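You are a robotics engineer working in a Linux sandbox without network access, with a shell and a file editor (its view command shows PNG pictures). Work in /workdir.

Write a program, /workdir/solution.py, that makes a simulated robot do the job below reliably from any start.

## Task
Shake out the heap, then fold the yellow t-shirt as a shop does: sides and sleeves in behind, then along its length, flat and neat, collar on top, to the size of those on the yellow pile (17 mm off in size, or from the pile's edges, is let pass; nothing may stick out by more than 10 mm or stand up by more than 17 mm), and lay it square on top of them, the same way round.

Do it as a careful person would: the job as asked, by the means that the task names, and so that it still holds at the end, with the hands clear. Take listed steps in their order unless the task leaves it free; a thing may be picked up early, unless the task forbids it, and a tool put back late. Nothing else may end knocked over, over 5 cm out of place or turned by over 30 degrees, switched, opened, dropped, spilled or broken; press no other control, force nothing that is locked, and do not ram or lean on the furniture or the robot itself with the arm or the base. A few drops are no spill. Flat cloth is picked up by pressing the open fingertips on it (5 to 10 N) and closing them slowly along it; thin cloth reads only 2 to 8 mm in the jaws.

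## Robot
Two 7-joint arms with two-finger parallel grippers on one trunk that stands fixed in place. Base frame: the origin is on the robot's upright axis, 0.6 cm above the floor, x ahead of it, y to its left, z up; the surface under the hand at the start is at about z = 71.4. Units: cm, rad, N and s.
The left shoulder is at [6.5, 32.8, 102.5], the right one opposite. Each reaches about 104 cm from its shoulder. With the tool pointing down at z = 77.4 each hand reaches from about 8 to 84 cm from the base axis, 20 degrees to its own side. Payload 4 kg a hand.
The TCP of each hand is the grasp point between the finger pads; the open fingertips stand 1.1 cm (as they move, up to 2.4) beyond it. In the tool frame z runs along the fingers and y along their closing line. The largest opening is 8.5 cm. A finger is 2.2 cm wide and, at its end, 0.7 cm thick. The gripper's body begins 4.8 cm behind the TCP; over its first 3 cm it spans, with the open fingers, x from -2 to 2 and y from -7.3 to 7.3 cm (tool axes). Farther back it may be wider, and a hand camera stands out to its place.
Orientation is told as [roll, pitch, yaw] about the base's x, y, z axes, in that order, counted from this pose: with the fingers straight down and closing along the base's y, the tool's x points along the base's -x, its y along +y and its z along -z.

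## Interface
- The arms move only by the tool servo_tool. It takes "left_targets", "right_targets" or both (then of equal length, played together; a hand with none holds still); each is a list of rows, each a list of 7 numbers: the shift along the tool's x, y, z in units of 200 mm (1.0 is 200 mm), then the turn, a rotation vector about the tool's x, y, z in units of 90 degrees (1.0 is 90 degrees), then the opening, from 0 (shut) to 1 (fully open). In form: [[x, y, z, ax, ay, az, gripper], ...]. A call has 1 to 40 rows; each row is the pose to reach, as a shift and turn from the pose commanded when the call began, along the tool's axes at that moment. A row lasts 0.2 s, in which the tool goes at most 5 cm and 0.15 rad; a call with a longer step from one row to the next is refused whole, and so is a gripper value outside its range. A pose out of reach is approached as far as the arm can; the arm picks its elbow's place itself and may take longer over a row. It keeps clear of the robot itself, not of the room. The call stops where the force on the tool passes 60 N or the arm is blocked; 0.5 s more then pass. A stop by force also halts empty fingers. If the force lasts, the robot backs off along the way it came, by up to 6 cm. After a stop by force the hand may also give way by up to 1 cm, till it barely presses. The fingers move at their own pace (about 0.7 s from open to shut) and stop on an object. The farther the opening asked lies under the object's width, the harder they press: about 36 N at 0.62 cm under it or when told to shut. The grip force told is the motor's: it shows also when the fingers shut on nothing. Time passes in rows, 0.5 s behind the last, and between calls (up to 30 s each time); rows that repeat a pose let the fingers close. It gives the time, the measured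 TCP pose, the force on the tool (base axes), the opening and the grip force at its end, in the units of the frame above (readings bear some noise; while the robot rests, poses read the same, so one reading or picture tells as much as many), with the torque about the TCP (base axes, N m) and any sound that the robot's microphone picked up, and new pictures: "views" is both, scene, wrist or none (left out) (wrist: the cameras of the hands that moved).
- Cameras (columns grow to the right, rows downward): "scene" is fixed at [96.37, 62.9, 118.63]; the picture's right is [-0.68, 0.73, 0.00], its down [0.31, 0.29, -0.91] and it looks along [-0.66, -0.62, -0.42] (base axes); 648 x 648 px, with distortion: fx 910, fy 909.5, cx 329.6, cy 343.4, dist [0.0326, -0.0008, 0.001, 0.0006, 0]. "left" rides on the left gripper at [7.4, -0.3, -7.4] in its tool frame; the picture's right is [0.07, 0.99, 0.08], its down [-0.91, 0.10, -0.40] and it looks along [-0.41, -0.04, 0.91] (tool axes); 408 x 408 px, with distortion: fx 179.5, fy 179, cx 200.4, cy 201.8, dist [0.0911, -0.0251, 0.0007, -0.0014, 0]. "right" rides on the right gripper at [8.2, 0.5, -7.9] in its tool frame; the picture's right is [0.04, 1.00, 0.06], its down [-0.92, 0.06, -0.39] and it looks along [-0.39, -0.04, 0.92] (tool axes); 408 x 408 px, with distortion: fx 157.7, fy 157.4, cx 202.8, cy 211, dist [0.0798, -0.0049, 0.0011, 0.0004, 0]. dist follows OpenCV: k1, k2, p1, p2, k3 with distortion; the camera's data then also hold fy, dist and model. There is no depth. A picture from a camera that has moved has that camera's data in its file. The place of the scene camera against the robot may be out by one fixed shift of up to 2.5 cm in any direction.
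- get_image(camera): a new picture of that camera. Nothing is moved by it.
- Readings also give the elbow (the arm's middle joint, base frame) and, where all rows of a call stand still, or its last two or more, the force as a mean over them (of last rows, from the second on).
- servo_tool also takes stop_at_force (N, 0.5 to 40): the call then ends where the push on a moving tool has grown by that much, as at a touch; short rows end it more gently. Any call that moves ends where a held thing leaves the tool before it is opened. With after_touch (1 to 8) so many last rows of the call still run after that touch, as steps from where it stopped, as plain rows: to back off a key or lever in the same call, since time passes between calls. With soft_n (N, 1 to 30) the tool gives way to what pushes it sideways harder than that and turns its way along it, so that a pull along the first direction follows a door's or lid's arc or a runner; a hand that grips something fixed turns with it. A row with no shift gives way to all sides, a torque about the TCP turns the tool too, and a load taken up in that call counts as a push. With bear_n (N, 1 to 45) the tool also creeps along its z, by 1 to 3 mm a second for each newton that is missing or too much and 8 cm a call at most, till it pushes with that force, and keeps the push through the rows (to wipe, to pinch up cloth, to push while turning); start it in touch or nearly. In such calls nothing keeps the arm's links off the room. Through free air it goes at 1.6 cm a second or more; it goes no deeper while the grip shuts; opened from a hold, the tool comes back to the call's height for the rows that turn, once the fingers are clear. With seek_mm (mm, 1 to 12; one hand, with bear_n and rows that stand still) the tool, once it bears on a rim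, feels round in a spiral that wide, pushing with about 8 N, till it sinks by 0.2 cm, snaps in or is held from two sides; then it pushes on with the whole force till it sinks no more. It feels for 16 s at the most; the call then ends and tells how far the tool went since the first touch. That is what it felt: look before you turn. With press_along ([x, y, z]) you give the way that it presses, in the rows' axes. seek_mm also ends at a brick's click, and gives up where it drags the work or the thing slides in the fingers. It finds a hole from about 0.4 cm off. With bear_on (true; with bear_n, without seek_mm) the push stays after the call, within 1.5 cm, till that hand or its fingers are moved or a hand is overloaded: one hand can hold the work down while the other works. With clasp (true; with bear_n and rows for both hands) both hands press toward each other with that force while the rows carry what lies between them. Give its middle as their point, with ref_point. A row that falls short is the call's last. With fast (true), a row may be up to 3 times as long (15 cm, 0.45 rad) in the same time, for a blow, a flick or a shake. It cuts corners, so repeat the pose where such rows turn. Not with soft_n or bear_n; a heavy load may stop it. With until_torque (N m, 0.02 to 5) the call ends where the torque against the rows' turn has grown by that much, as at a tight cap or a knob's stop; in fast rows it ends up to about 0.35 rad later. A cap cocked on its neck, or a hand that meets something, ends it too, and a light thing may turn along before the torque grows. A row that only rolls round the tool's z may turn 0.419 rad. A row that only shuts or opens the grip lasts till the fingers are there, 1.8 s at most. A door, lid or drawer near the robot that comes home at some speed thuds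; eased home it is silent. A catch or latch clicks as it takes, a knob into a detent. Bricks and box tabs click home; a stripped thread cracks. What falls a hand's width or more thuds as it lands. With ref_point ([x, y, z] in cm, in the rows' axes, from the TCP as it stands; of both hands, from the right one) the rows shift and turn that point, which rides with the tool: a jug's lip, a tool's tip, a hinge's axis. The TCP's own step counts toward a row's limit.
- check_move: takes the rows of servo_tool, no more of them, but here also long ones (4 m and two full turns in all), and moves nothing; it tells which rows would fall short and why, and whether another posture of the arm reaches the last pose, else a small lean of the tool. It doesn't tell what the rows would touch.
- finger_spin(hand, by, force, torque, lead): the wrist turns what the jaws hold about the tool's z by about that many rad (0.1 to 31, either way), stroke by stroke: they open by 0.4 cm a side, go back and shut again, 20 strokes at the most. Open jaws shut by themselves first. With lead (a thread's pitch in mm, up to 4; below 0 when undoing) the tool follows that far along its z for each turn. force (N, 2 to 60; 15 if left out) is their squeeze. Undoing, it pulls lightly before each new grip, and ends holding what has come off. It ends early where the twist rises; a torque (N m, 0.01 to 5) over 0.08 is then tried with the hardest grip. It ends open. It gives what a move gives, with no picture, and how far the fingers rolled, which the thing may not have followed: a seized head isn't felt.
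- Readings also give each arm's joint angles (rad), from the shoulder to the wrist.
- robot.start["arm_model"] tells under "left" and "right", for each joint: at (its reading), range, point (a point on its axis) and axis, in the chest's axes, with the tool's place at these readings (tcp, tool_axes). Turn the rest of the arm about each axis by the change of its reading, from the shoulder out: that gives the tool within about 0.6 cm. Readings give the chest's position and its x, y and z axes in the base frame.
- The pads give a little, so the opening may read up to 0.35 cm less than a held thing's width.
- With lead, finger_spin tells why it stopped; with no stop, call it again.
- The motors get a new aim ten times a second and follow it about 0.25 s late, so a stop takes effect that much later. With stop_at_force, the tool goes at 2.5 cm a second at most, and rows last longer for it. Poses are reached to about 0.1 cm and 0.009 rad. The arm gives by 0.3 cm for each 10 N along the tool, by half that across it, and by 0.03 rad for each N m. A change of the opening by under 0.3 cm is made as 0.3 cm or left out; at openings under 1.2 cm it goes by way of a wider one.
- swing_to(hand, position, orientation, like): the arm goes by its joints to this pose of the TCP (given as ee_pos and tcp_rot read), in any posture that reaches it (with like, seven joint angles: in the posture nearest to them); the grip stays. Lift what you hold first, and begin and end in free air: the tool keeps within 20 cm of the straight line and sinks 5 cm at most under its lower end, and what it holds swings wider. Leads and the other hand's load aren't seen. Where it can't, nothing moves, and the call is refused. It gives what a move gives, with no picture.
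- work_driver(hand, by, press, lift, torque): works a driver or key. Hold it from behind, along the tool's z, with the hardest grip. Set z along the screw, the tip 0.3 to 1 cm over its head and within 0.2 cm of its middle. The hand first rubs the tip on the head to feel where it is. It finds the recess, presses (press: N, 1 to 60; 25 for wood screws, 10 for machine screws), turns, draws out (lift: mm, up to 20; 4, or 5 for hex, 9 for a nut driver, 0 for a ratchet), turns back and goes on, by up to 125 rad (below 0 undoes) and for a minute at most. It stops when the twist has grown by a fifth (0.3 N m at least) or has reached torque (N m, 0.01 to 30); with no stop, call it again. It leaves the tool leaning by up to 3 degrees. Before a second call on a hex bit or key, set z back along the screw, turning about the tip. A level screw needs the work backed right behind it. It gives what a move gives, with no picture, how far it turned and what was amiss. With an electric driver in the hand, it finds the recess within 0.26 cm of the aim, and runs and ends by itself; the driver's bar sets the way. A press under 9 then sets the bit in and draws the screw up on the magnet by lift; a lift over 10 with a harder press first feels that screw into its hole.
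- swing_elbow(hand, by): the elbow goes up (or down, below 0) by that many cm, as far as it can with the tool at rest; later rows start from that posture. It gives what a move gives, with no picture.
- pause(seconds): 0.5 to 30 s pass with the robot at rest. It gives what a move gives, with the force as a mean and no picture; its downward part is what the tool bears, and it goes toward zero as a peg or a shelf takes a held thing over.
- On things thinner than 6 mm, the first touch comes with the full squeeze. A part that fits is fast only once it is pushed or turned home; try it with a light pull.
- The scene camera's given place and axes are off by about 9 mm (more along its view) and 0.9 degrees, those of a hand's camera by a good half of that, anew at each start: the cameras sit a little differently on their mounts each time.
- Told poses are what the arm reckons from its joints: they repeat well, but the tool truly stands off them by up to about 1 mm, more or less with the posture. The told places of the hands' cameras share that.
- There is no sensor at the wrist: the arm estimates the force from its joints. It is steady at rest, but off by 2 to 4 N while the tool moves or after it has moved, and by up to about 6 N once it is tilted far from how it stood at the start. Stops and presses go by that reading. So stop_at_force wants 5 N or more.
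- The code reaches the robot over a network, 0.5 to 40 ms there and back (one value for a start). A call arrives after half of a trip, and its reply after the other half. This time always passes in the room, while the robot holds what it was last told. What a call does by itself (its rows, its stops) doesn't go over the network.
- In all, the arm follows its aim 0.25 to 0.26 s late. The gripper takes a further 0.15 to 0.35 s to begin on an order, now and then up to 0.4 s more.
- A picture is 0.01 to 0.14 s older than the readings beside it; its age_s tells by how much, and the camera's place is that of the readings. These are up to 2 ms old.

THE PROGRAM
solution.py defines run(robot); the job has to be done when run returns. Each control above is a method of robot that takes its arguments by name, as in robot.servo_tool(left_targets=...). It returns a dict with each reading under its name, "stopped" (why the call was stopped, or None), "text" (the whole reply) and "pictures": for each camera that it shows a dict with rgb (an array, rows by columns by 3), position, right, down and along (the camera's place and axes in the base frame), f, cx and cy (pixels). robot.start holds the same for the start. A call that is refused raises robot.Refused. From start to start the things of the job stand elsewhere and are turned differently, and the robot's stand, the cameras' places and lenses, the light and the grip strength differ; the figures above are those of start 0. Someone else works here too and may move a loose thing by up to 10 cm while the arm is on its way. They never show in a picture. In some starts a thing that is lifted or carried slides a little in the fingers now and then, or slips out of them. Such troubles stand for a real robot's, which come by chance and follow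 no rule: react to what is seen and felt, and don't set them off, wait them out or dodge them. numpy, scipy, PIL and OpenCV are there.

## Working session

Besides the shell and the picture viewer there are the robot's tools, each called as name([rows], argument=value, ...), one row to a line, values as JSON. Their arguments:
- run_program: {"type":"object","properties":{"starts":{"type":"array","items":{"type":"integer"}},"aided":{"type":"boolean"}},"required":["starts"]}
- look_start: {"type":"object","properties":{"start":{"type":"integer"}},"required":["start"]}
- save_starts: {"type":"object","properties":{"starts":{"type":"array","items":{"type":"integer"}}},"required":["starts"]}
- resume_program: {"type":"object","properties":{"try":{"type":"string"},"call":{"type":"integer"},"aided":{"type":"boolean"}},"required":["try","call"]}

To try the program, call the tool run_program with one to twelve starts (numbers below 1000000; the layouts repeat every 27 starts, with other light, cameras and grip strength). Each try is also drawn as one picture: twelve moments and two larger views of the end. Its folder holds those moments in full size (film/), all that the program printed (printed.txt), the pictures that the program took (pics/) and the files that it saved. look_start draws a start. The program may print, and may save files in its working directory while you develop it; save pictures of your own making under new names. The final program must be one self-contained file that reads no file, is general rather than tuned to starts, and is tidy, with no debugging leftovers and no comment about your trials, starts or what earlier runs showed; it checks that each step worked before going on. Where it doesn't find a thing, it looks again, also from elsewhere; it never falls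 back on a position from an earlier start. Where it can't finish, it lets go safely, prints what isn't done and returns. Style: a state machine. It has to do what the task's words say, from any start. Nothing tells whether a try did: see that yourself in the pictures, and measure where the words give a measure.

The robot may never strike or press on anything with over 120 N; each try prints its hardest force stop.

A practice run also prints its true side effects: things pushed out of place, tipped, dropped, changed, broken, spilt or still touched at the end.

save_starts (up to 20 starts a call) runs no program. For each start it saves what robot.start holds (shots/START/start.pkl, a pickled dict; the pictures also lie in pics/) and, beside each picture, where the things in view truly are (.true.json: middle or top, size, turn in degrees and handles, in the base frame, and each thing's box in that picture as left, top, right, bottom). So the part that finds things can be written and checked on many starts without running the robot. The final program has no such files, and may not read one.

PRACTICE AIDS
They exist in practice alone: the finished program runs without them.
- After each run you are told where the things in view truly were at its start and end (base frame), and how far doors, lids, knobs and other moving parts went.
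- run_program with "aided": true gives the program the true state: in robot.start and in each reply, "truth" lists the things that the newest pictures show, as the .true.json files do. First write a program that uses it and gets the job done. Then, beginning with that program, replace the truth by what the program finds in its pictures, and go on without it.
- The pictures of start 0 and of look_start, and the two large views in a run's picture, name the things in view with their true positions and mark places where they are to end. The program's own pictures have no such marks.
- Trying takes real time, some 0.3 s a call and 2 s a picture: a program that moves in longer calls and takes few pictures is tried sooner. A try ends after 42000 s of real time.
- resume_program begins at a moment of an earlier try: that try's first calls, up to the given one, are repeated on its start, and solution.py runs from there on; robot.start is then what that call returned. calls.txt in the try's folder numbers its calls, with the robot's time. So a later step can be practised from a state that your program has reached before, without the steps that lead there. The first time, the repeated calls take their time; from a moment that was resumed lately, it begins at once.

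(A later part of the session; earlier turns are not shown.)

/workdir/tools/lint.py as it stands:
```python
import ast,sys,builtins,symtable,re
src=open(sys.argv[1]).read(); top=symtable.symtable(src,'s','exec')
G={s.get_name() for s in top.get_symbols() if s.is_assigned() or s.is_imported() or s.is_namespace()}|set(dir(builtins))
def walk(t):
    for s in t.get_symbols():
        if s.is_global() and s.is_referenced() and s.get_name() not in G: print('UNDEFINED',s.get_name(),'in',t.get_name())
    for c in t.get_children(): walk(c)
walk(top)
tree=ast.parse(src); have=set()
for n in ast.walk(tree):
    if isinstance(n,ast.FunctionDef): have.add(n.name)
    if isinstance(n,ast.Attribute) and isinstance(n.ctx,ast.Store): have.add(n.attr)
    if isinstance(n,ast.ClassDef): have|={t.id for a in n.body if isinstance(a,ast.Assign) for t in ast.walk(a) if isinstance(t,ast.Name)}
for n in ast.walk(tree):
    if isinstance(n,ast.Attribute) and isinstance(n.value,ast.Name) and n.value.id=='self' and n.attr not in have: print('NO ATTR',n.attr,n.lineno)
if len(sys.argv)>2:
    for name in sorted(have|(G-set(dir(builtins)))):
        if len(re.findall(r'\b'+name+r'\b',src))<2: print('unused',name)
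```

```bash
cd /workdir && ls . src exp tools runs && wc -l src/* exp/* && cat mk.sh && cat src/a_motion.py
```

```text
.:
exp
mk.sh
pics
runs
shots
solution.py
src
start0
tools
view

exp:
base.py
dev.py
e1.py
e2.py
e3.py
e4.py
e5.py
e6.py
e7.py
lib.py

runs:
003_start0
004_start0
004_start22
004_start9
005_start0
005_start11
005_start12
005_start18
005_start2
005_start20
005_start21
005_start23
005_start3
005_start4
005_start5
005_start8
006_start0
006_start12
006_start22
006_start3
006_start5
006_start8
007_start0
007_start12
007_start3
007_start5
007_start8
007_start9
008_start8
009_start9
010_start8
011_start8
012_start1
012_start11
012_start14
012_start15
012_start16
012_start18
012_start2
012_start20
012_start21
012_start23
012_start26
012_start4

src:
a_motion.py
b_vision.py
c_shirt.py
m_bench.py

tools:
both.py
common.py
kin0.py
layouts.json
lint.py
mock.py
mont.py
place.py
seq.py
summ.py
t_ba.py
t_cls.py
t_col.py
t_map.py
top.py
tops.py
wr.py
  259 src/a_motion.py
  289 src/b_vision.py
   87 src/c_shirt.py
  226 src/m_bench.py
   46 exp/base.py
   56 exp/dev.py
   18 exp/e1.py
   48 exp/e2.py
   36 exp/e3.py
   74 exp/e4.py
   83 exp/e5.py
   16 exp/e6.py
    2 exp/e7.py
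   60 exp/lib.py
 1300 total
#!/bin/bash
cd /workdir; cat src/[a-y]_*.py exp/dev.py exp/lib.py exp/$1.py > solution.py; python3 tools/lint.py solution.py; date
from collections import namedtuple
from itertools import combinations, permutations, product

import numpy as np
import cv2
from scipy import ndimage, optimize
from scipy.spatial.transform import Rotation

HANDS = ("left", "right")
FULL_OPENING = 8.5
TIP = 2.4                # shut fingertips beyond the TCP
FINGER_HALF_WIDTH = 1.1
CAMERA = np.array([8.0, 0.0, -7.8])      # roughly where a hand carries its camera
X, Y, Z, YAW, LEAN_X, LEAN_Y, GAP = range(7)


class Trouble(Exception):
    """A step could not be done."""


def unit(v):
    v = np.asarray(v, float)
    return v / max(np.linalg.norm(v), 1e-9)


def heading(angle):
    return np.array([np.cos(angle), np.sin(angle)])


def angle_of(v):
    return float(np.arctan2(v[1], v[0]))


def across(v):
    """The plane vector v turned a quarter turn to the left."""
    return np.array([-v[1], v[0]])


def wrap(angle):
    return (angle + np.pi) % (2 * np.pi) - np.pi


def other(hand):
    return "right" if hand == "left" else "left"


def pose(xy, z, yaw, lean=(0.0, 0.0), gap=0.0):
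    """Place of the shut fingertips, bearing of the camera's side, lean of the fingers, opening."""
    return np.array([xy[0], xy[1], z, yaw, lean[0], lean[1], gap], float)


def changed(p, dz=0.0, gap=None, shift=(0.0, 0.0)):
    q = p.copy()
    q[:3] += (shift[0], shift[1], dz)
    if gap is not None:
        q[GAP] = gap
    return q


def lean_matrix(lean):
    return cv2.Rodrigues(np.array([lean[1], -lean[0], 0.0]))[0]


def tool_frame(p):
    """TCP and tool axes (columns) of a pose."""
    c, s = heading(p[YAW])
    axes = lean_matrix(p[LEAN_X:GAP]) @ np.array([[c, s, 0], [s, -c, 0], [0, 0, -1]])
    return p[:3] - TIP * axes[:, 2], axes


class Arm:
    """What one arm reaches with its elbow up."""

    def __init__(self, model, chest):
        points = np.array(model["point"]) + chest
        self.shoulder = np.array([points[0, 0], points[0, 1], points[1, 2]])
        self.upper = np.linalg.norm(points[3] - points[1])
        self.fore = np.linalg.norm(points[5] - points[3])
        self.hand = np.linalg.norm(np.array(model["tcp"]) + chest - points[5])
        self.sense = np.sign(model["axis"][0][2])
        self.limits = np.array(model["range"])[:, 1]

    def bearing(self, xy):
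        return angle_of(np.asarray(xy[:2]) - self.shoulder[:2])

    def joints(self, p):
        """Joint angles for a pose, or None where the wrist is too far or too near."""
        tcp, axes = tool_frame(p)
        wrist = tcp - self.hand * axes[:, 2] - self.shoulder
        a, b, d = self.upper, self.fore, np.linalg.norm(wrist)
        if not 27.0 < d < a + b - 1.2:
            return None
        swing = angle_of(wrist)
        elbow = np.pi - np.arccos((a * a + b * b - d * d) / (2 * a * b))
        lift = np.arccos(wrist[2] / d) - np.arccos((a * a + d * d - b * b) / (2 * a * d))
        (cs, ss), (cp, sp) = heading(swing), heading(lift + elbow)
        forearm = np.array([[cs * cp, -ss, cs * sp], [ss * cp, cs, ss * sp], [-sp, 0, cp]])
        m = forearm.T @ axes * [-1, -1, 1]
        roll, bend = np.arctan2(m[1, 2], m[0, 2]), np.arccos(np.clip(m[2, 2], -1, 1))
        spin = np.arctan2(m[2, 1], -m[2, 0])
        if abs(roll) > 2.0:
            roll, bend, spin = wrap(roll + np.pi), -bend, wrap(spin + np.pi)
        return np.array([self.sense * swing, lift, 0.0, elbow, -self.sense * roll, bend, -self.sense * spin])

    def reaches(self, p):
        q = self.joints(p)
        return q is not None and bool(np.all(np.abs(q) < self.limits - 0.1))

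    def leaning(self, p, most=1.3):
        """The pose with the least further lean away from the shoulder that is in reach, or None."""
        out = heading(self.bearing(p))
        for extra in np.arange(0.0, most + 1e-6, 0.05):
            q = p.copy()
            q[LEAN_X:GAP] += extra * out
            if self.reaches(q):
                return q
        return None

    def watching(self, target, distance, turn=0.0, aside=(0.0, 0.0)):
        """A pose whose camera has the target at that distance, clear of the fingers; or None."""
        bearing = self.bearing(target)
        offset = CAMERA + [aside[0] * distance, aside[1] * distance, distance - TIP]
        for lean in np.arange(0.0, 1.3, 0.05):
            p = pose((0, 0), 0, bearing + turn, lean * heading(bearing), FULL_OPENING)
            p[:3] = target - tool_frame(p)[1] @ offset
            if self.reaches(p):
                return p
        return None

    def balls(self, p):
        """Middles and radii of balls that cover the hand and the arm."""
        tcp, axes = tool_frame(p)
        finger, knuckle = 0.6 + p[GAP] / 2, 3.6 + p[GAP] / 4
        local = np.array([[0, finger, 0, 1.8], [0, -finger, 0, 1.8], [0, knuckle, -6, 2.4], [0, -knuckle, -6, 2.4],
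                          [*CAMERA, 3.0], [6, 0, -16, 4.5], [-4, 0, -10, 3.5]]
                         + [[0, 0, z, 5.0] for z in (-11, -16, -21, -26, -31)])
        wrist = tcp - self.hand * axes[:, 2]
        span = np.linalg.norm(wrist - self.shoulder)
        along = (wrist - self.shoulder) / span
        foot = (self.upper ** 2 - self.fore ** 2 + span ** 2) / (2 * span)
        rise = np.sqrt(max(self.upper ** 2 - foot ** 2, 0))
        elbow = self.shoulder + foot * along + rise * unit(np.array([0, 0, 1]) - along[2] * along)
        shares = np.linspace(0.2, 1, 5)
        limbs = [end + np.outer(shares, elbow - end) for end in (wrist, self.shoulder)]
        return (np.vstack([tcp + local[:, :3] @ axes.T, *limbs]),
                np.r_[local[:, 3], np.tile(5 + 0.17 * rise * shares, 2)])


def room_between(first, second):
    """The least distance between two sets of balls."""
    (a, ra), (b, rb) = first, second
    return float((np.linalg.norm(a[:, None] - b, axis=2) - ra[:, None] - rb).min())


class Motion:
    """Plays paths of poses on the two hands."""

    def __init__(self, robot):
        self.robot = robot
        self.reading = robot.start
        chest = np.array(robot.start["chest position"])
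        self.arm = {h: Arm(robot.start["arm_model"][h], chest) for h in HANDS}
        self.at = {}
        for h in HANDS:
            self.at[h] = self.measured(h)

    def measured(self, hand):
        axes = self.axes(hand)
        tip = np.array(self.reading[hand + "_ee_pos"]) + TIP * axes[:, 2]
        lean = unit(axes[:2, 2]) * np.arccos(np.clip(-axes[2, 2], -1, 1))
        bearing = self.arm[hand].bearing(tip)
        yaw = bearing + wrap(angle_of(lean_matrix(lean).T @ axes[:, 0]) - bearing)
        return pose(tip, tip[2], yaw, lean, min(self.opening(hand), FULL_OPENING))

    def axes(self, hand):
        return Rotation.from_euler("xyz", self.reading[hand + "_tcp_rot"]).as_matrix() * [-1, 1, -1]

    def opening(self, hand):
        return float(self.reading[hand + "_opening"])

    def force(self, hand):
        return np.array(self.reading[hand + "_contact_force"])

    def note(self, reply):
        """Keeps a reply; tells whether the hands stand where they were sent."""
        self.reading = reply
        arrived = True
        for h in HANDS:
            real = self.measured(h)
            off = np.linalg.norm(real[:3] - self.at[h][:3]) > 0.9
            off = off or np.abs(tool_frame(real)[1] - tool_frame(self.at[h])[1]).max() > 0.05
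            if off:
                self.at[h] = changed(real, gap=self.at[h][GAP])
                arrived = False
        return arrived and not reply["stopped"]

    def clearance(self, poses):
        """The least distance between the two arms at these poses."""
        return room_between(*(self.arm[h].balls(poses.get(h, self.at[h])) for h in HANDS))

    def rows(self, hand, poses):
        origin, frame = tool_frame(self.at[hand])
        rows = []
        for p in poses:
            tcp, axes = tool_frame(p)
            turn = Rotation.from_matrix(frame.T @ axes).as_rotvec() / (np.pi / 2)
            row = [*(frame.T @ (tcp - origin) / 20.0), *turn, np.clip(p[GAP] / FULL_OPENING, 0, 1)]
            rows.append([float(v) for v in row])
        return rows

    def play(self, paths, **options):
        """One row for each pose of the paths; tells whether all were done."""
        count = len(next(iter(paths.values())))
        for first in range(0, count, 40):
            part = {h: path[first:first + 40] for h, path in paths.items()}
            reply = self.robot.servo_tool(**{h + "_targets": self.rows(h, part[h]) for h in part}, **options)
            for h in part:
                self.at[h] = part[h][-1].copy()
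            done = self.note(reply)
            if reply["stopped"] or "bear_n" in options or "out of reach" in reply["text"]:
                for h in part:
                    self.at[h] = changed(self.measured(h), gap=part[h][-1][GAP])
            if not done:
                return False
        return True

    def between(self, stations, step=4.6, turn=0.14):
        """Paths through the stations (each a dict of poses by hand) in rows of at most that step and turn."""
        hands = [h for h in HANDS if any(h in s for s in stations)]
        last = {h: self.at[h] for h in hands}
        paths = {h: [] for h in hands}
        for station in stations:
            goal = {h: station.get(h, last[h]) for h in hands}
            count = 1
            for h in hands:
                d = goal[h] - last[h]
                spin = abs(d[YAW]) + np.linalg.norm(d[LEAN_X:GAP])
                way = np.linalg.norm(d[:3]) + TIP * np.linalg.norm(d[LEAN_X:GAP])
                count = max(count, int(np.ceil(max(way / station.get("step", step), spin / turn) - 1e-6)))
            for h in hands:
                paths[h] += [last[h] + (goal[h] - last[h]) * k / count for k in range(1, count + 1)]
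            last = goal
        return paths

    def go(self, *stations, step=4.6, **options):
        if step > 5.0:
            return self.play(self.between(stations, step, 0.03 * step), fast=True, **options)
        return self.play(self.between(stations, step), **options)

    def swing(self, hand, p):
        """Goes to a pose by the joints, into the posture with the elbow up."""
        tcp, axes = tool_frame(p)
        angles = Rotation.from_matrix(axes * [-1, 1, -1]).as_euler("xyz")
        self.reading = self.robot.swing_to(hand=hand, position=tcp.tolist(), orientation=angles.tolist(),
                                           like=self.arm[hand].joints(p).tolist())
        self.at[hand] = changed(self.measured(hand), gap=self.at[hand][GAP])

    def rest(self, seconds=0.5):
        self.note(self.robot.pause(seconds=seconds))
```

```bash
cd /workdir && cat src/b_vision.py src/c_shirt.py
```

```text
# ---------------------------------------------------------------- seeing

class Eye:
    """What has been learnt about one hand's camera."""

    def __init__(self):
        self.mount = np.zeros(6)            # shift and turn from the told place, in its own axes
        self.table_tint = np.zeros(2)       # log(red / green), log(green / blue)
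        self.cloth_tint = 0.85              # log(green / blue) of the cloth over the table's


class View:
    """A picture of a hand's camera, with the camera's place."""

    def __init__(self, picture, eye, tool_axes):
        self.rgb = np.asarray(picture["rgb"])
        self.eye = eye
        self.tool_axes = tool_axes
        self.told = (np.array(picture["position"], float),
                     np.array([picture["right"], picture["down"], picture["along"]], float).T)
        self.matrix = np.array([[picture["f"], 0, picture["cx"]],
                                [0, picture.get("fy", picture["f"]), picture["cy"]], [0, 0, 1]], float)
        self.dist = np.array(picture.get("dist", np.zeros(5)), float)
        self.logs = np.log(cv2.GaussianBlur(self.rgb.astype(np.float32), (0, 0), 0.7) + 4)
        self.remount(eye.mount)

    def remount(self, mount):
        position, axes = self.told
        self.position = position + axes @ mount[:3]
        self.axes = axes @ cv2.Rodrigues(mount[3:])[0]

    def pixels(self, points):
        """Where points of the base frame show; far outside the picture if they don't."""
        local = (points - self.position.astype(points.dtype)) @ self.axes.astype(points.dtype)
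        depth = np.maximum(local[..., 2], 0.1)
        x, y = local[..., 0] / depth, local[..., 1] / depth
        k1, k2, p1, p2, k3 = self.dist.tolist()
        r2 = np.minimum(x * x + y * y, 4.0)
        gain = 1 + r2 * (k1 + r2 * (k2 + r2 * k3))
        (fx, _, cx), (_, fy, cy) = self.matrix[:2].tolist()
        u = fx * (x * gain + 2 * p1 * x * y + p2 * (r2 + 2 * x * x)) + cx
        v = fy * (y * gain + 2 * p2 * x * y + p1 * (r2 + 2 * y * y)) + cy
        return np.stack([np.where(r2 < 3.0, u, -1000), v], -1)

    def clear(self):
        """The part of the picture that the hand itself doesn't hide."""
        ray = self.tool_axes @ [-0.6, 0, 1]
        mask = np.zeros(self.rgb.shape[:2], np.float32)
        mask[2:int(self.pixels(self.position + ray)[1]), 2:-2] = 1
        return mask

    def tints(self):
        """How much redder and how much yellower than the table each pixel is."""
        red, green, blue = np.moveaxis(self.logs, -1, 0)
        redder, yellower = self.eye.table_tint.tolist()
        return red - green - redder, green - blue - yellower

    def yellowness(self):
        """About 1 on the cloth and 0 on the table."""
        redder, yellower = self.tints()
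        share = (1 - np.exp(-yellower)) / float(1 - np.exp(-self.eye.cloth_tint))
        return np.where((redder < 0.7 * yellower) & (redder > -0.12), share, np.minimum(share, 0)).astype(np.float32)

    def redness(self):
        redder, yellower = self.tints()
        return ((redder > 0.5 * self.eye.cloth_tint) & (redder > 0.8 * yellower)).astype(np.float32)

    def bareness(self):
        """1 where the picture is smooth and has the table's colour."""
        redder, yellower = (cv2.GaussianBlur(t, (0, 0), 1.5) for t in self.tints())
        rough = ndimage.gaussian_gradient_magnitude(self.logs[..., 2], 1.2)
        return ((np.abs(redder) < 0.07) & (np.abs(yellower) < 0.15) & (rough < 0.035)).astype(np.float32)


class Grid:
    """A map of a level rectangle seen from above; its rows run against the way `up`."""

    def __init__(self, centre, size, cell, up=0.0):
        self.cell = cell
        self.shape = (int(size[0] / cell), int(size[1] / cell))
        self.steps = -cell * np.array([across(heading(up)), heading(up)])
        self.corner = np.asarray(centre[:2]) - np.array(self.shape[::-1]) / 2 @ self.steps
        rows, cols = np.indices(self.shape)
        self.points = self.to_xy(np.stack([cols, rows], -1)).astype(np.float32)

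    def to_xy(self, cells):
        return self.corner + np.asarray(cells, float) @ self.steps

    def to_cells(self, xy):
        return (np.asarray(xy) - self.corner) @ self.steps.T / self.cell ** 2

    def draw(self, view, z, *images):
        """Images of the view, laid on the level z."""
        uv = view.pixels(np.dstack([self.points, np.full(self.shape, z, np.float32)])).astype(np.float32)
        return [cv2.remap(image, uv, None, cv2.INTER_LINEAR) for image in images]

    def read(self, image, xy):
        cells = self.to_cells(xy)
        return ndimage.map_coordinates(image, [np.atleast_1d(cells[..., 1]), np.atleast_1d(cells[..., 0])],
                                       order=1, mode="nearest")

    def fill(self, polygon):
        corners = np.round(16 * self.to_cells(polygon)).astype(np.int32)
        return cv2.fillPoly(np.zeros(self.shape, np.uint8), [corners], 1, shift=4) > 0

    def depth(self, mask):
        """How far inside the mask each cell lies; below 0 outside."""
        inside = cv2.distanceTransform(mask.astype(np.uint8), cv2.DIST_L2, 5)
        outside = cv2.distanceTransform((~mask).astype(np.uint8), cv2.DIST_L2, 5)
        return self.cell * np.clip(np.where(mask, inside - 0.5, 0.5 - outside), -1e4, 1e4)

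    def grown(self, mask, by):
        return self.depth(mask) > -by

    def area(self, mask):
        return np.count_nonzero(mask) * self.cell ** 2

    def patches(self, mask, least):
        """The connected parts of the mask with at least that area, largest first."""
        _, labels, stats, _ = cv2.connectedComponentsWithStats(mask.astype(np.uint8), connectivity=4)
        areas = stats[1:, cv2.CC_STAT_AREA] * self.cell ** 2
        return [labels == k + 1 for k in np.argsort(-areas) if areas[k] >= least]

    def middle(self, mask):
        return self.points[mask].mean(0, dtype=float)

    def outline(self, mask):
        contours = cv2.findContours(mask.astype(np.uint8), cv2.RETR_EXTERNAL, cv2.CHAIN_APPROX_NONE)[0]
        return self.to_xy(max(contours, key=len)[:, 0])

    def hull(self, mask):
        return self.to_xy(cv2.convexHull(cv2.findNonZero(mask.astype(np.uint8)))[:, 0])


class Frame:
    """A place and a bearing on the table; its coordinates are (ahead, to the left)."""

    def __init__(self, origin, angle):
        self.origin, self.angle = np.array(origin[:2], float), float(angle)
        self.ahead = heading(angle)
        self.left = across(self.ahead)

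    def out(self, local):
        return self.origin + np.asarray(local, float) @ np.array([self.ahead, self.left])

    def into(self, xy):
        return (np.asarray(xy, float) - self.origin) @ np.array([self.ahead, self.left]).T

    @staticmethod
    def matching(local, xy):
        """The frame that brings the local points nearest to the seen ones."""
        a, b = local - local.mean(0), xy - xy.mean(0)
        angle = np.arctan2((a[:, 0] * b[:, 1] - a[:, 1] * b[:, 0]).sum(), (a * b).sum())
        return Frame(xy.mean(0) - Frame((0, 0), angle).out(local.mean(0)), angle)


def rectangle(length, width):
    return np.array([[1, 1], [1, -1], [-1, -1], [-1, 1]]) * [length / 2, width / 2]


# The print's white spots (small hub, window, large hub) from a folded shirt's middle, collar ahead.
PRINT_SPOTS = np.array([[-6.1, -3.6], [-0.5, 2.35], [-5.0, 3.0]])


def find_prints(view, centre, span, z):
    """The white spots of each whole print that lies flat on the level z."""
    grid = Grid(centre, (span, span), max(0.15, span / 600))
    yellow, red, blue = grid.draw(view, z, view.yellowness(), view.redness(), view.rgb[..., 2].astype(np.float32))
    found = []
    for cloth in grid.patches(yellow > 0.5, 150):
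        inner = grid.fill(grid.outline(cloth)) & ~cloth
        if grid.area(inner) < 25 or grid.area(inner & (red > 0.5)) < 3:
            continue
        white = inner & (blue > 0.4 * np.median(blue[cloth]) + 0.6 * np.percentile(blue[inner], 95))
        spots = np.array([grid.middle(s) for s in grid.patches(white, 0.3)[:3]])
        if len(spots) < 3:
            continue
        spots = spots[np.argsort(np.linalg.norm(np.roll(spots, 1, 0) - np.roll(spots, 2, 0), axis=1))]
        if np.abs(Frame.matching(PRINT_SPOTS, spots).out(PRINT_SPOTS) - spots).max() < 0.8:
            found.append(spots)
    return found


def learn_colours(view, pile, z):
    """Takes the tints of table and cloth for the view's camera from the pile and its surroundings."""
    grid = Grid(pile.origin, (44, 44), 0.4)
    logs, clear = grid.draw(view, z, view.logs, view.clear())
    depth = grid.depth(grid.fill(pile.out(rectangle(21, 18))))
    tints = -np.diff(logs, axis=2)
    ring, top = (clear > 0.99) & (depth < -4) & (depth > -8), (clear > 0.99) & (depth > 1) & (depth < 3)
    if grid.area(ring) > 100 and grid.area(top) > 30:
        view.eye.table_tint = np.median(tints[ring], 0)
        view.eye.cloth_tint = float(np.median(tints[top][:, 1]) - view.eye.table_tint[1])


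def calibrate(sightings, z, true_z=None):
    """Fits the cameras' mounts and the spots' place to (view, spots) pairs; gives spots and height."""
    eyes = list({id(view.eye): view.eye for view, _ in sightings}.values())
    seen = [view.pixels(np.c_[spots, [z] * 3]) for view, spots in sightings]
    spread = np.tile([0.4, 0.4, 0.8, 0.008, 0.008, 0.008], len(eyes))

    def misfit(x):
        points = np.c_[x[:6].reshape(3, 2), [x[6]] * 3]
        errors = [x[7:] / spread, [(x[6] - z) / 2 if true_z is None else (x[6] - true_z) / 0.1]]
        for (view, _), pixels in zip(sightings, seen):
            view.remount(x[7:].reshape(-1, 6)[eyes.index(view.eye)])
            errors.append((view.pixels(points) - pixels).ravel() / 0.3)
        return np.concatenate(errors)

    guess = np.r_[np.median([spots for _, spots in sightings], 0).ravel(), z, 0 * spread]
    fit = optimize.least_squares(misfit, guess, loss="soft_l1", max_nfev=80)
    if np.abs(fit.fun).max() > 8:
        return None
    for eye, mount in zip(eyes, fit.x[7:].reshape(-1, 6)):
        eye.mount = mount
    return fit.x[:6].reshape(3, 2), float(fit.x[6])


class Table:
    """The table's top round the shirt: where it is bare, and its near edge."""

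    def __init__(self, views, heap, z):
        self.grid = grid = Grid(heap, (130, 130), 0.5)
        near = np.linalg.norm(grid.points - heap, axis=2)
        bare, cloth = np.zeros(grid.shape, bool), np.zeros(grid.shape, bool)
        for view in views:
            smooth, yellow = grid.draw(view, z, view.bareness() * view.clear(), view.yellowness())
            for patch in grid.patches(grid.grown(smooth > 0.5, -0.7), 500):
                if near[patch].min() < 20:
                    bare |= grid.grown(patch, 1.2)
            for patch in grid.patches(yellow > 0.6, 80):
                if near[patch].min() < 5:
                    cloth |= grid.fill(grid.hull(patch))
        if grid.area(bare) < 1000:
            raise Trouble("the table round the shirt wasn't seen")
        hull = grid.hull(bare)
        self.top = grid.depth(grid.fill(hull))
        free = (bare | grid.grown(cloth, 3.5)) & (self.top > 0)
        self.free = ~np.any(grid.patches(~free, 8), 0)
        self.room = grid.depth(self.free)
        self.edge = self.near_edge(grid.outline(self.top > 0), grid.depth(bare), heap)

    def near_edge(self, rim, bare_depth, heap):
        """A frame on the edge that faces the robot, pointing across the table."""
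        rim = rim[self.grid.read(bare_depth, rim) > -0.8]
        best = (0, None)
        for angle in angle_of(heap) + np.radians(np.arange(-60, 60, 1.0)):
            offsets = rim @ heading(angle)
            on = offsets < offsets.min() + 1.5
            best = max(best, (on.sum(), on), key=lambda b: b[0])
        points = rim[best[1]]
        ahead = np.linalg.svd(points - points.mean(0), full_matrices=False)[2][1]
        ahead *= np.sign(ahead @ (heap - points.mean(0)))
        return Frame(heap - ((heap - points.mean(0)) @ ahead) * ahead, angle_of(ahead))


def find_heap(views, pile, z):
    """The middle of the largest yellow patch that lies on bare table and isn't the pile, or None."""
    grid = Grid((60, 0), (110, 190), 0.5)
    best = (0, None)
    for view in views:
        yellow, bare = grid.draw(view, z + 3, view.yellowness() * view.clear(), view.bareness())
        yellow[grid.fill(pile.out(rectangle(27, 23)))] = 0
        for patch in grid.patches(yellow > 0.7, 80):
            ring = grid.grown(patch, 6) & ~grid.grown(patch, 3)
            if bare[ring].mean() > 0.35:
                best = max(best, (grid.area(patch), grid.middle(patch)), key=lambda b: b[0])
    return best[1]


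def find_cloth(view, centre, z, hidden):
    """The largest yellow silhouette on the level z, without the box whose corners are given; or None."""
    grid = Grid(centre, (84, 84), 0.2)
    yellow, red = grid.draw(view, z, view.yellowness() * view.clear(), view.redness())
    if hidden is not None:
        rays = hidden - view.position
        shadow = view.position[:2] + rays[:, :2] * (z - view.position[2]) / rays[:, 2:]
        yellow[grid.fill(cv2.convexHull(shadow.astype(np.float32))[:, 0])] = 0
    patches = grid.patches(yellow > 0.55, 30)
    if not patches:
        return None
    mask = grid.fill(grid.outline(patches[0]))
    inked = np.zeros_like(mask)
    for hole in grid.patches(grid.grown(grid.grown(mask, 6), -6) & ~patches[0], 0.5):
        if grid.area(hole & (red > 0.5)) > max(0.3, 0.08 * grid.area(hole)):
            inked |= hole
    return Blot(grid, mask | inked, inked)


# ---------------------------------------------------------------- the shirt's shape

# Its frame has the origin at the hem's middle and the collar ahead.
HEM, ARMPIT, CUFF, SLEEVE, SHOULDER, COLLAR, NECK = HALF_SHIRT = np.array(
    [[0, 15.85], [25.8, 15.85], [25.0, 20.2], [32.6, 24.5], [40.0, 13.4], [43.5, 5.2], [42.4, 2.0]])
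MIRROR = np.array([1, -1])
SHIRT = np.r_[HALF_SHIRT, HALF_SHIRT[::-1] * MIRROR]


def dotted(polygon, spacing):
    """Evenly spaced points round a closed polygon."""
    ring = np.r_[polygon, polygon[:1]]
    way = np.r_[0, np.cumsum(np.linalg.norm(np.diff(ring, axis=0), axis=1))]
    marks = np.linspace(0, way[-1], int(way[-1] / spacing), endpoint=False)
    return np.c_[np.interp(marks, way, ring[:, 0]), np.interp(marks, way, ring[:, 1])]


RIM = dotted(SHIRT, 0.7)
LOWER_RIM = RIM[RIM[:, 0] < 19]
BODY_RIM = RIM[(np.abs(RIM[:, 1]) < 16) & (RIM[:, 0] > 4)]
PRINT_MIDDLE = np.array([29.0, 0.0])


class Blot:
    """The cloth's silhouette on the table."""

    def __init__(self, grid, mask, inked):
        self.grid, self.mask, self.inked = grid, mask, inked & mask
        self.depth = grid.depth(mask)
        self.outline = grid.outline(mask)
        self.middle, self.area = grid.middle(mask), grid.area(mask)

    def inside(self, xy):
        return self.grid.read(self.depth, xy).astype(float)

    def fit(self, rim, guess):
        """The frame near the guess that lays the most of these rim points on the outline."""
        x = np.r_[guess.origin, guess.angle]
        for scale in (1.5, 0.3):
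            x = optimize.least_squares(lambda x: self.inside(Frame(x, x[2]).out(rim)), x, loss="cauchy",
                                       f_scale=scale, jac=lambda x: self.slopes(rim, x), max_nfev=30).x
        return Frame(x, x[2])

    def slopes(self, rim, x):
        xy = Frame(x, x[2]).out(rim)
        gx, gy = ((self.inside(xy + d) - self.inside(xy - d)) / 0.8 for d in 0.4 * np.eye(2))
        return np.c_[gx, gy, gy * (xy[:, 0] - x[0]) - gx * (xy[:, 1] - x[1])]

    def agreement(self, rim, frame, within=1.0):
        return float(np.mean(np.abs(self.inside(frame.out(rim))) < within))

    def inward(self, xy):
        """The way from a point of the outline into the cloth."""
        near = self.mask & (np.linalg.norm(self.grid.points - xy.astype(np.float32), axis=2) < 3.5)
        return unit(self.grid.middle(near) - xy)

    def tips(self, widest):
        """Corners of the outline with at most that angle, sharpest first."""
        disc = cv2.getStructuringElement(cv2.MORPH_ELLIPSE, (int(7 / self.grid.cell) | 1,) * 2).astype(np.float32)
        cover = cv2.filter2D(self.mask.astype(np.float32), -1, disc / disc.sum())
        angles = 2 * np.pi * self.grid.read(cover, self.outline)
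        least = ndimage.minimum_filter1d(angles, int(6 / self.grid.cell), mode="wrap")
        return [self.outline[k] for k in np.argsort(angles) if angles[k] == least[k] < widest]

    def farthest(self, way, near, within):
        """The point of the outline near a place that lies farthest along a way."""
        off = np.linalg.norm(self.outline - near, axis=1)
        points = self.outline[off <= max(within, off.min())]
        return points[np.argmax(points @ way)]

    def as_flat(self):
        """The frame of the flat shirt that fits best."""
        frames = [self.fit(RIM, Frame(self.middle - 22 * heading(a), a)) for a in np.radians(np.arange(0, 360, 30))]
        return max(frames, key=lambda f: self.agreement(RIM, f))

    def hem(self):
        """(agreement, frame) of the best place for the shirt's lower part."""
        best = (0.0, None)
        for a, b in permutations(self.tips(2.4), 2):
            frame = Frame((a + b) / 2, angle_of(a - b) - np.pi / 2)
            if 26 < np.linalg.norm(a - b) < 36 and abs(self.inside(frame.origin)[0]) < 2.5 \
                    and self.inside(frame.out((6, 0)))[0] > 3:
                frame = self.fit(LOWER_RIM, frame)
                best = max(best, (self.agreement(LOWER_RIM, frame, 1.3), frame), key=lambda f: f[0])
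        return best
```

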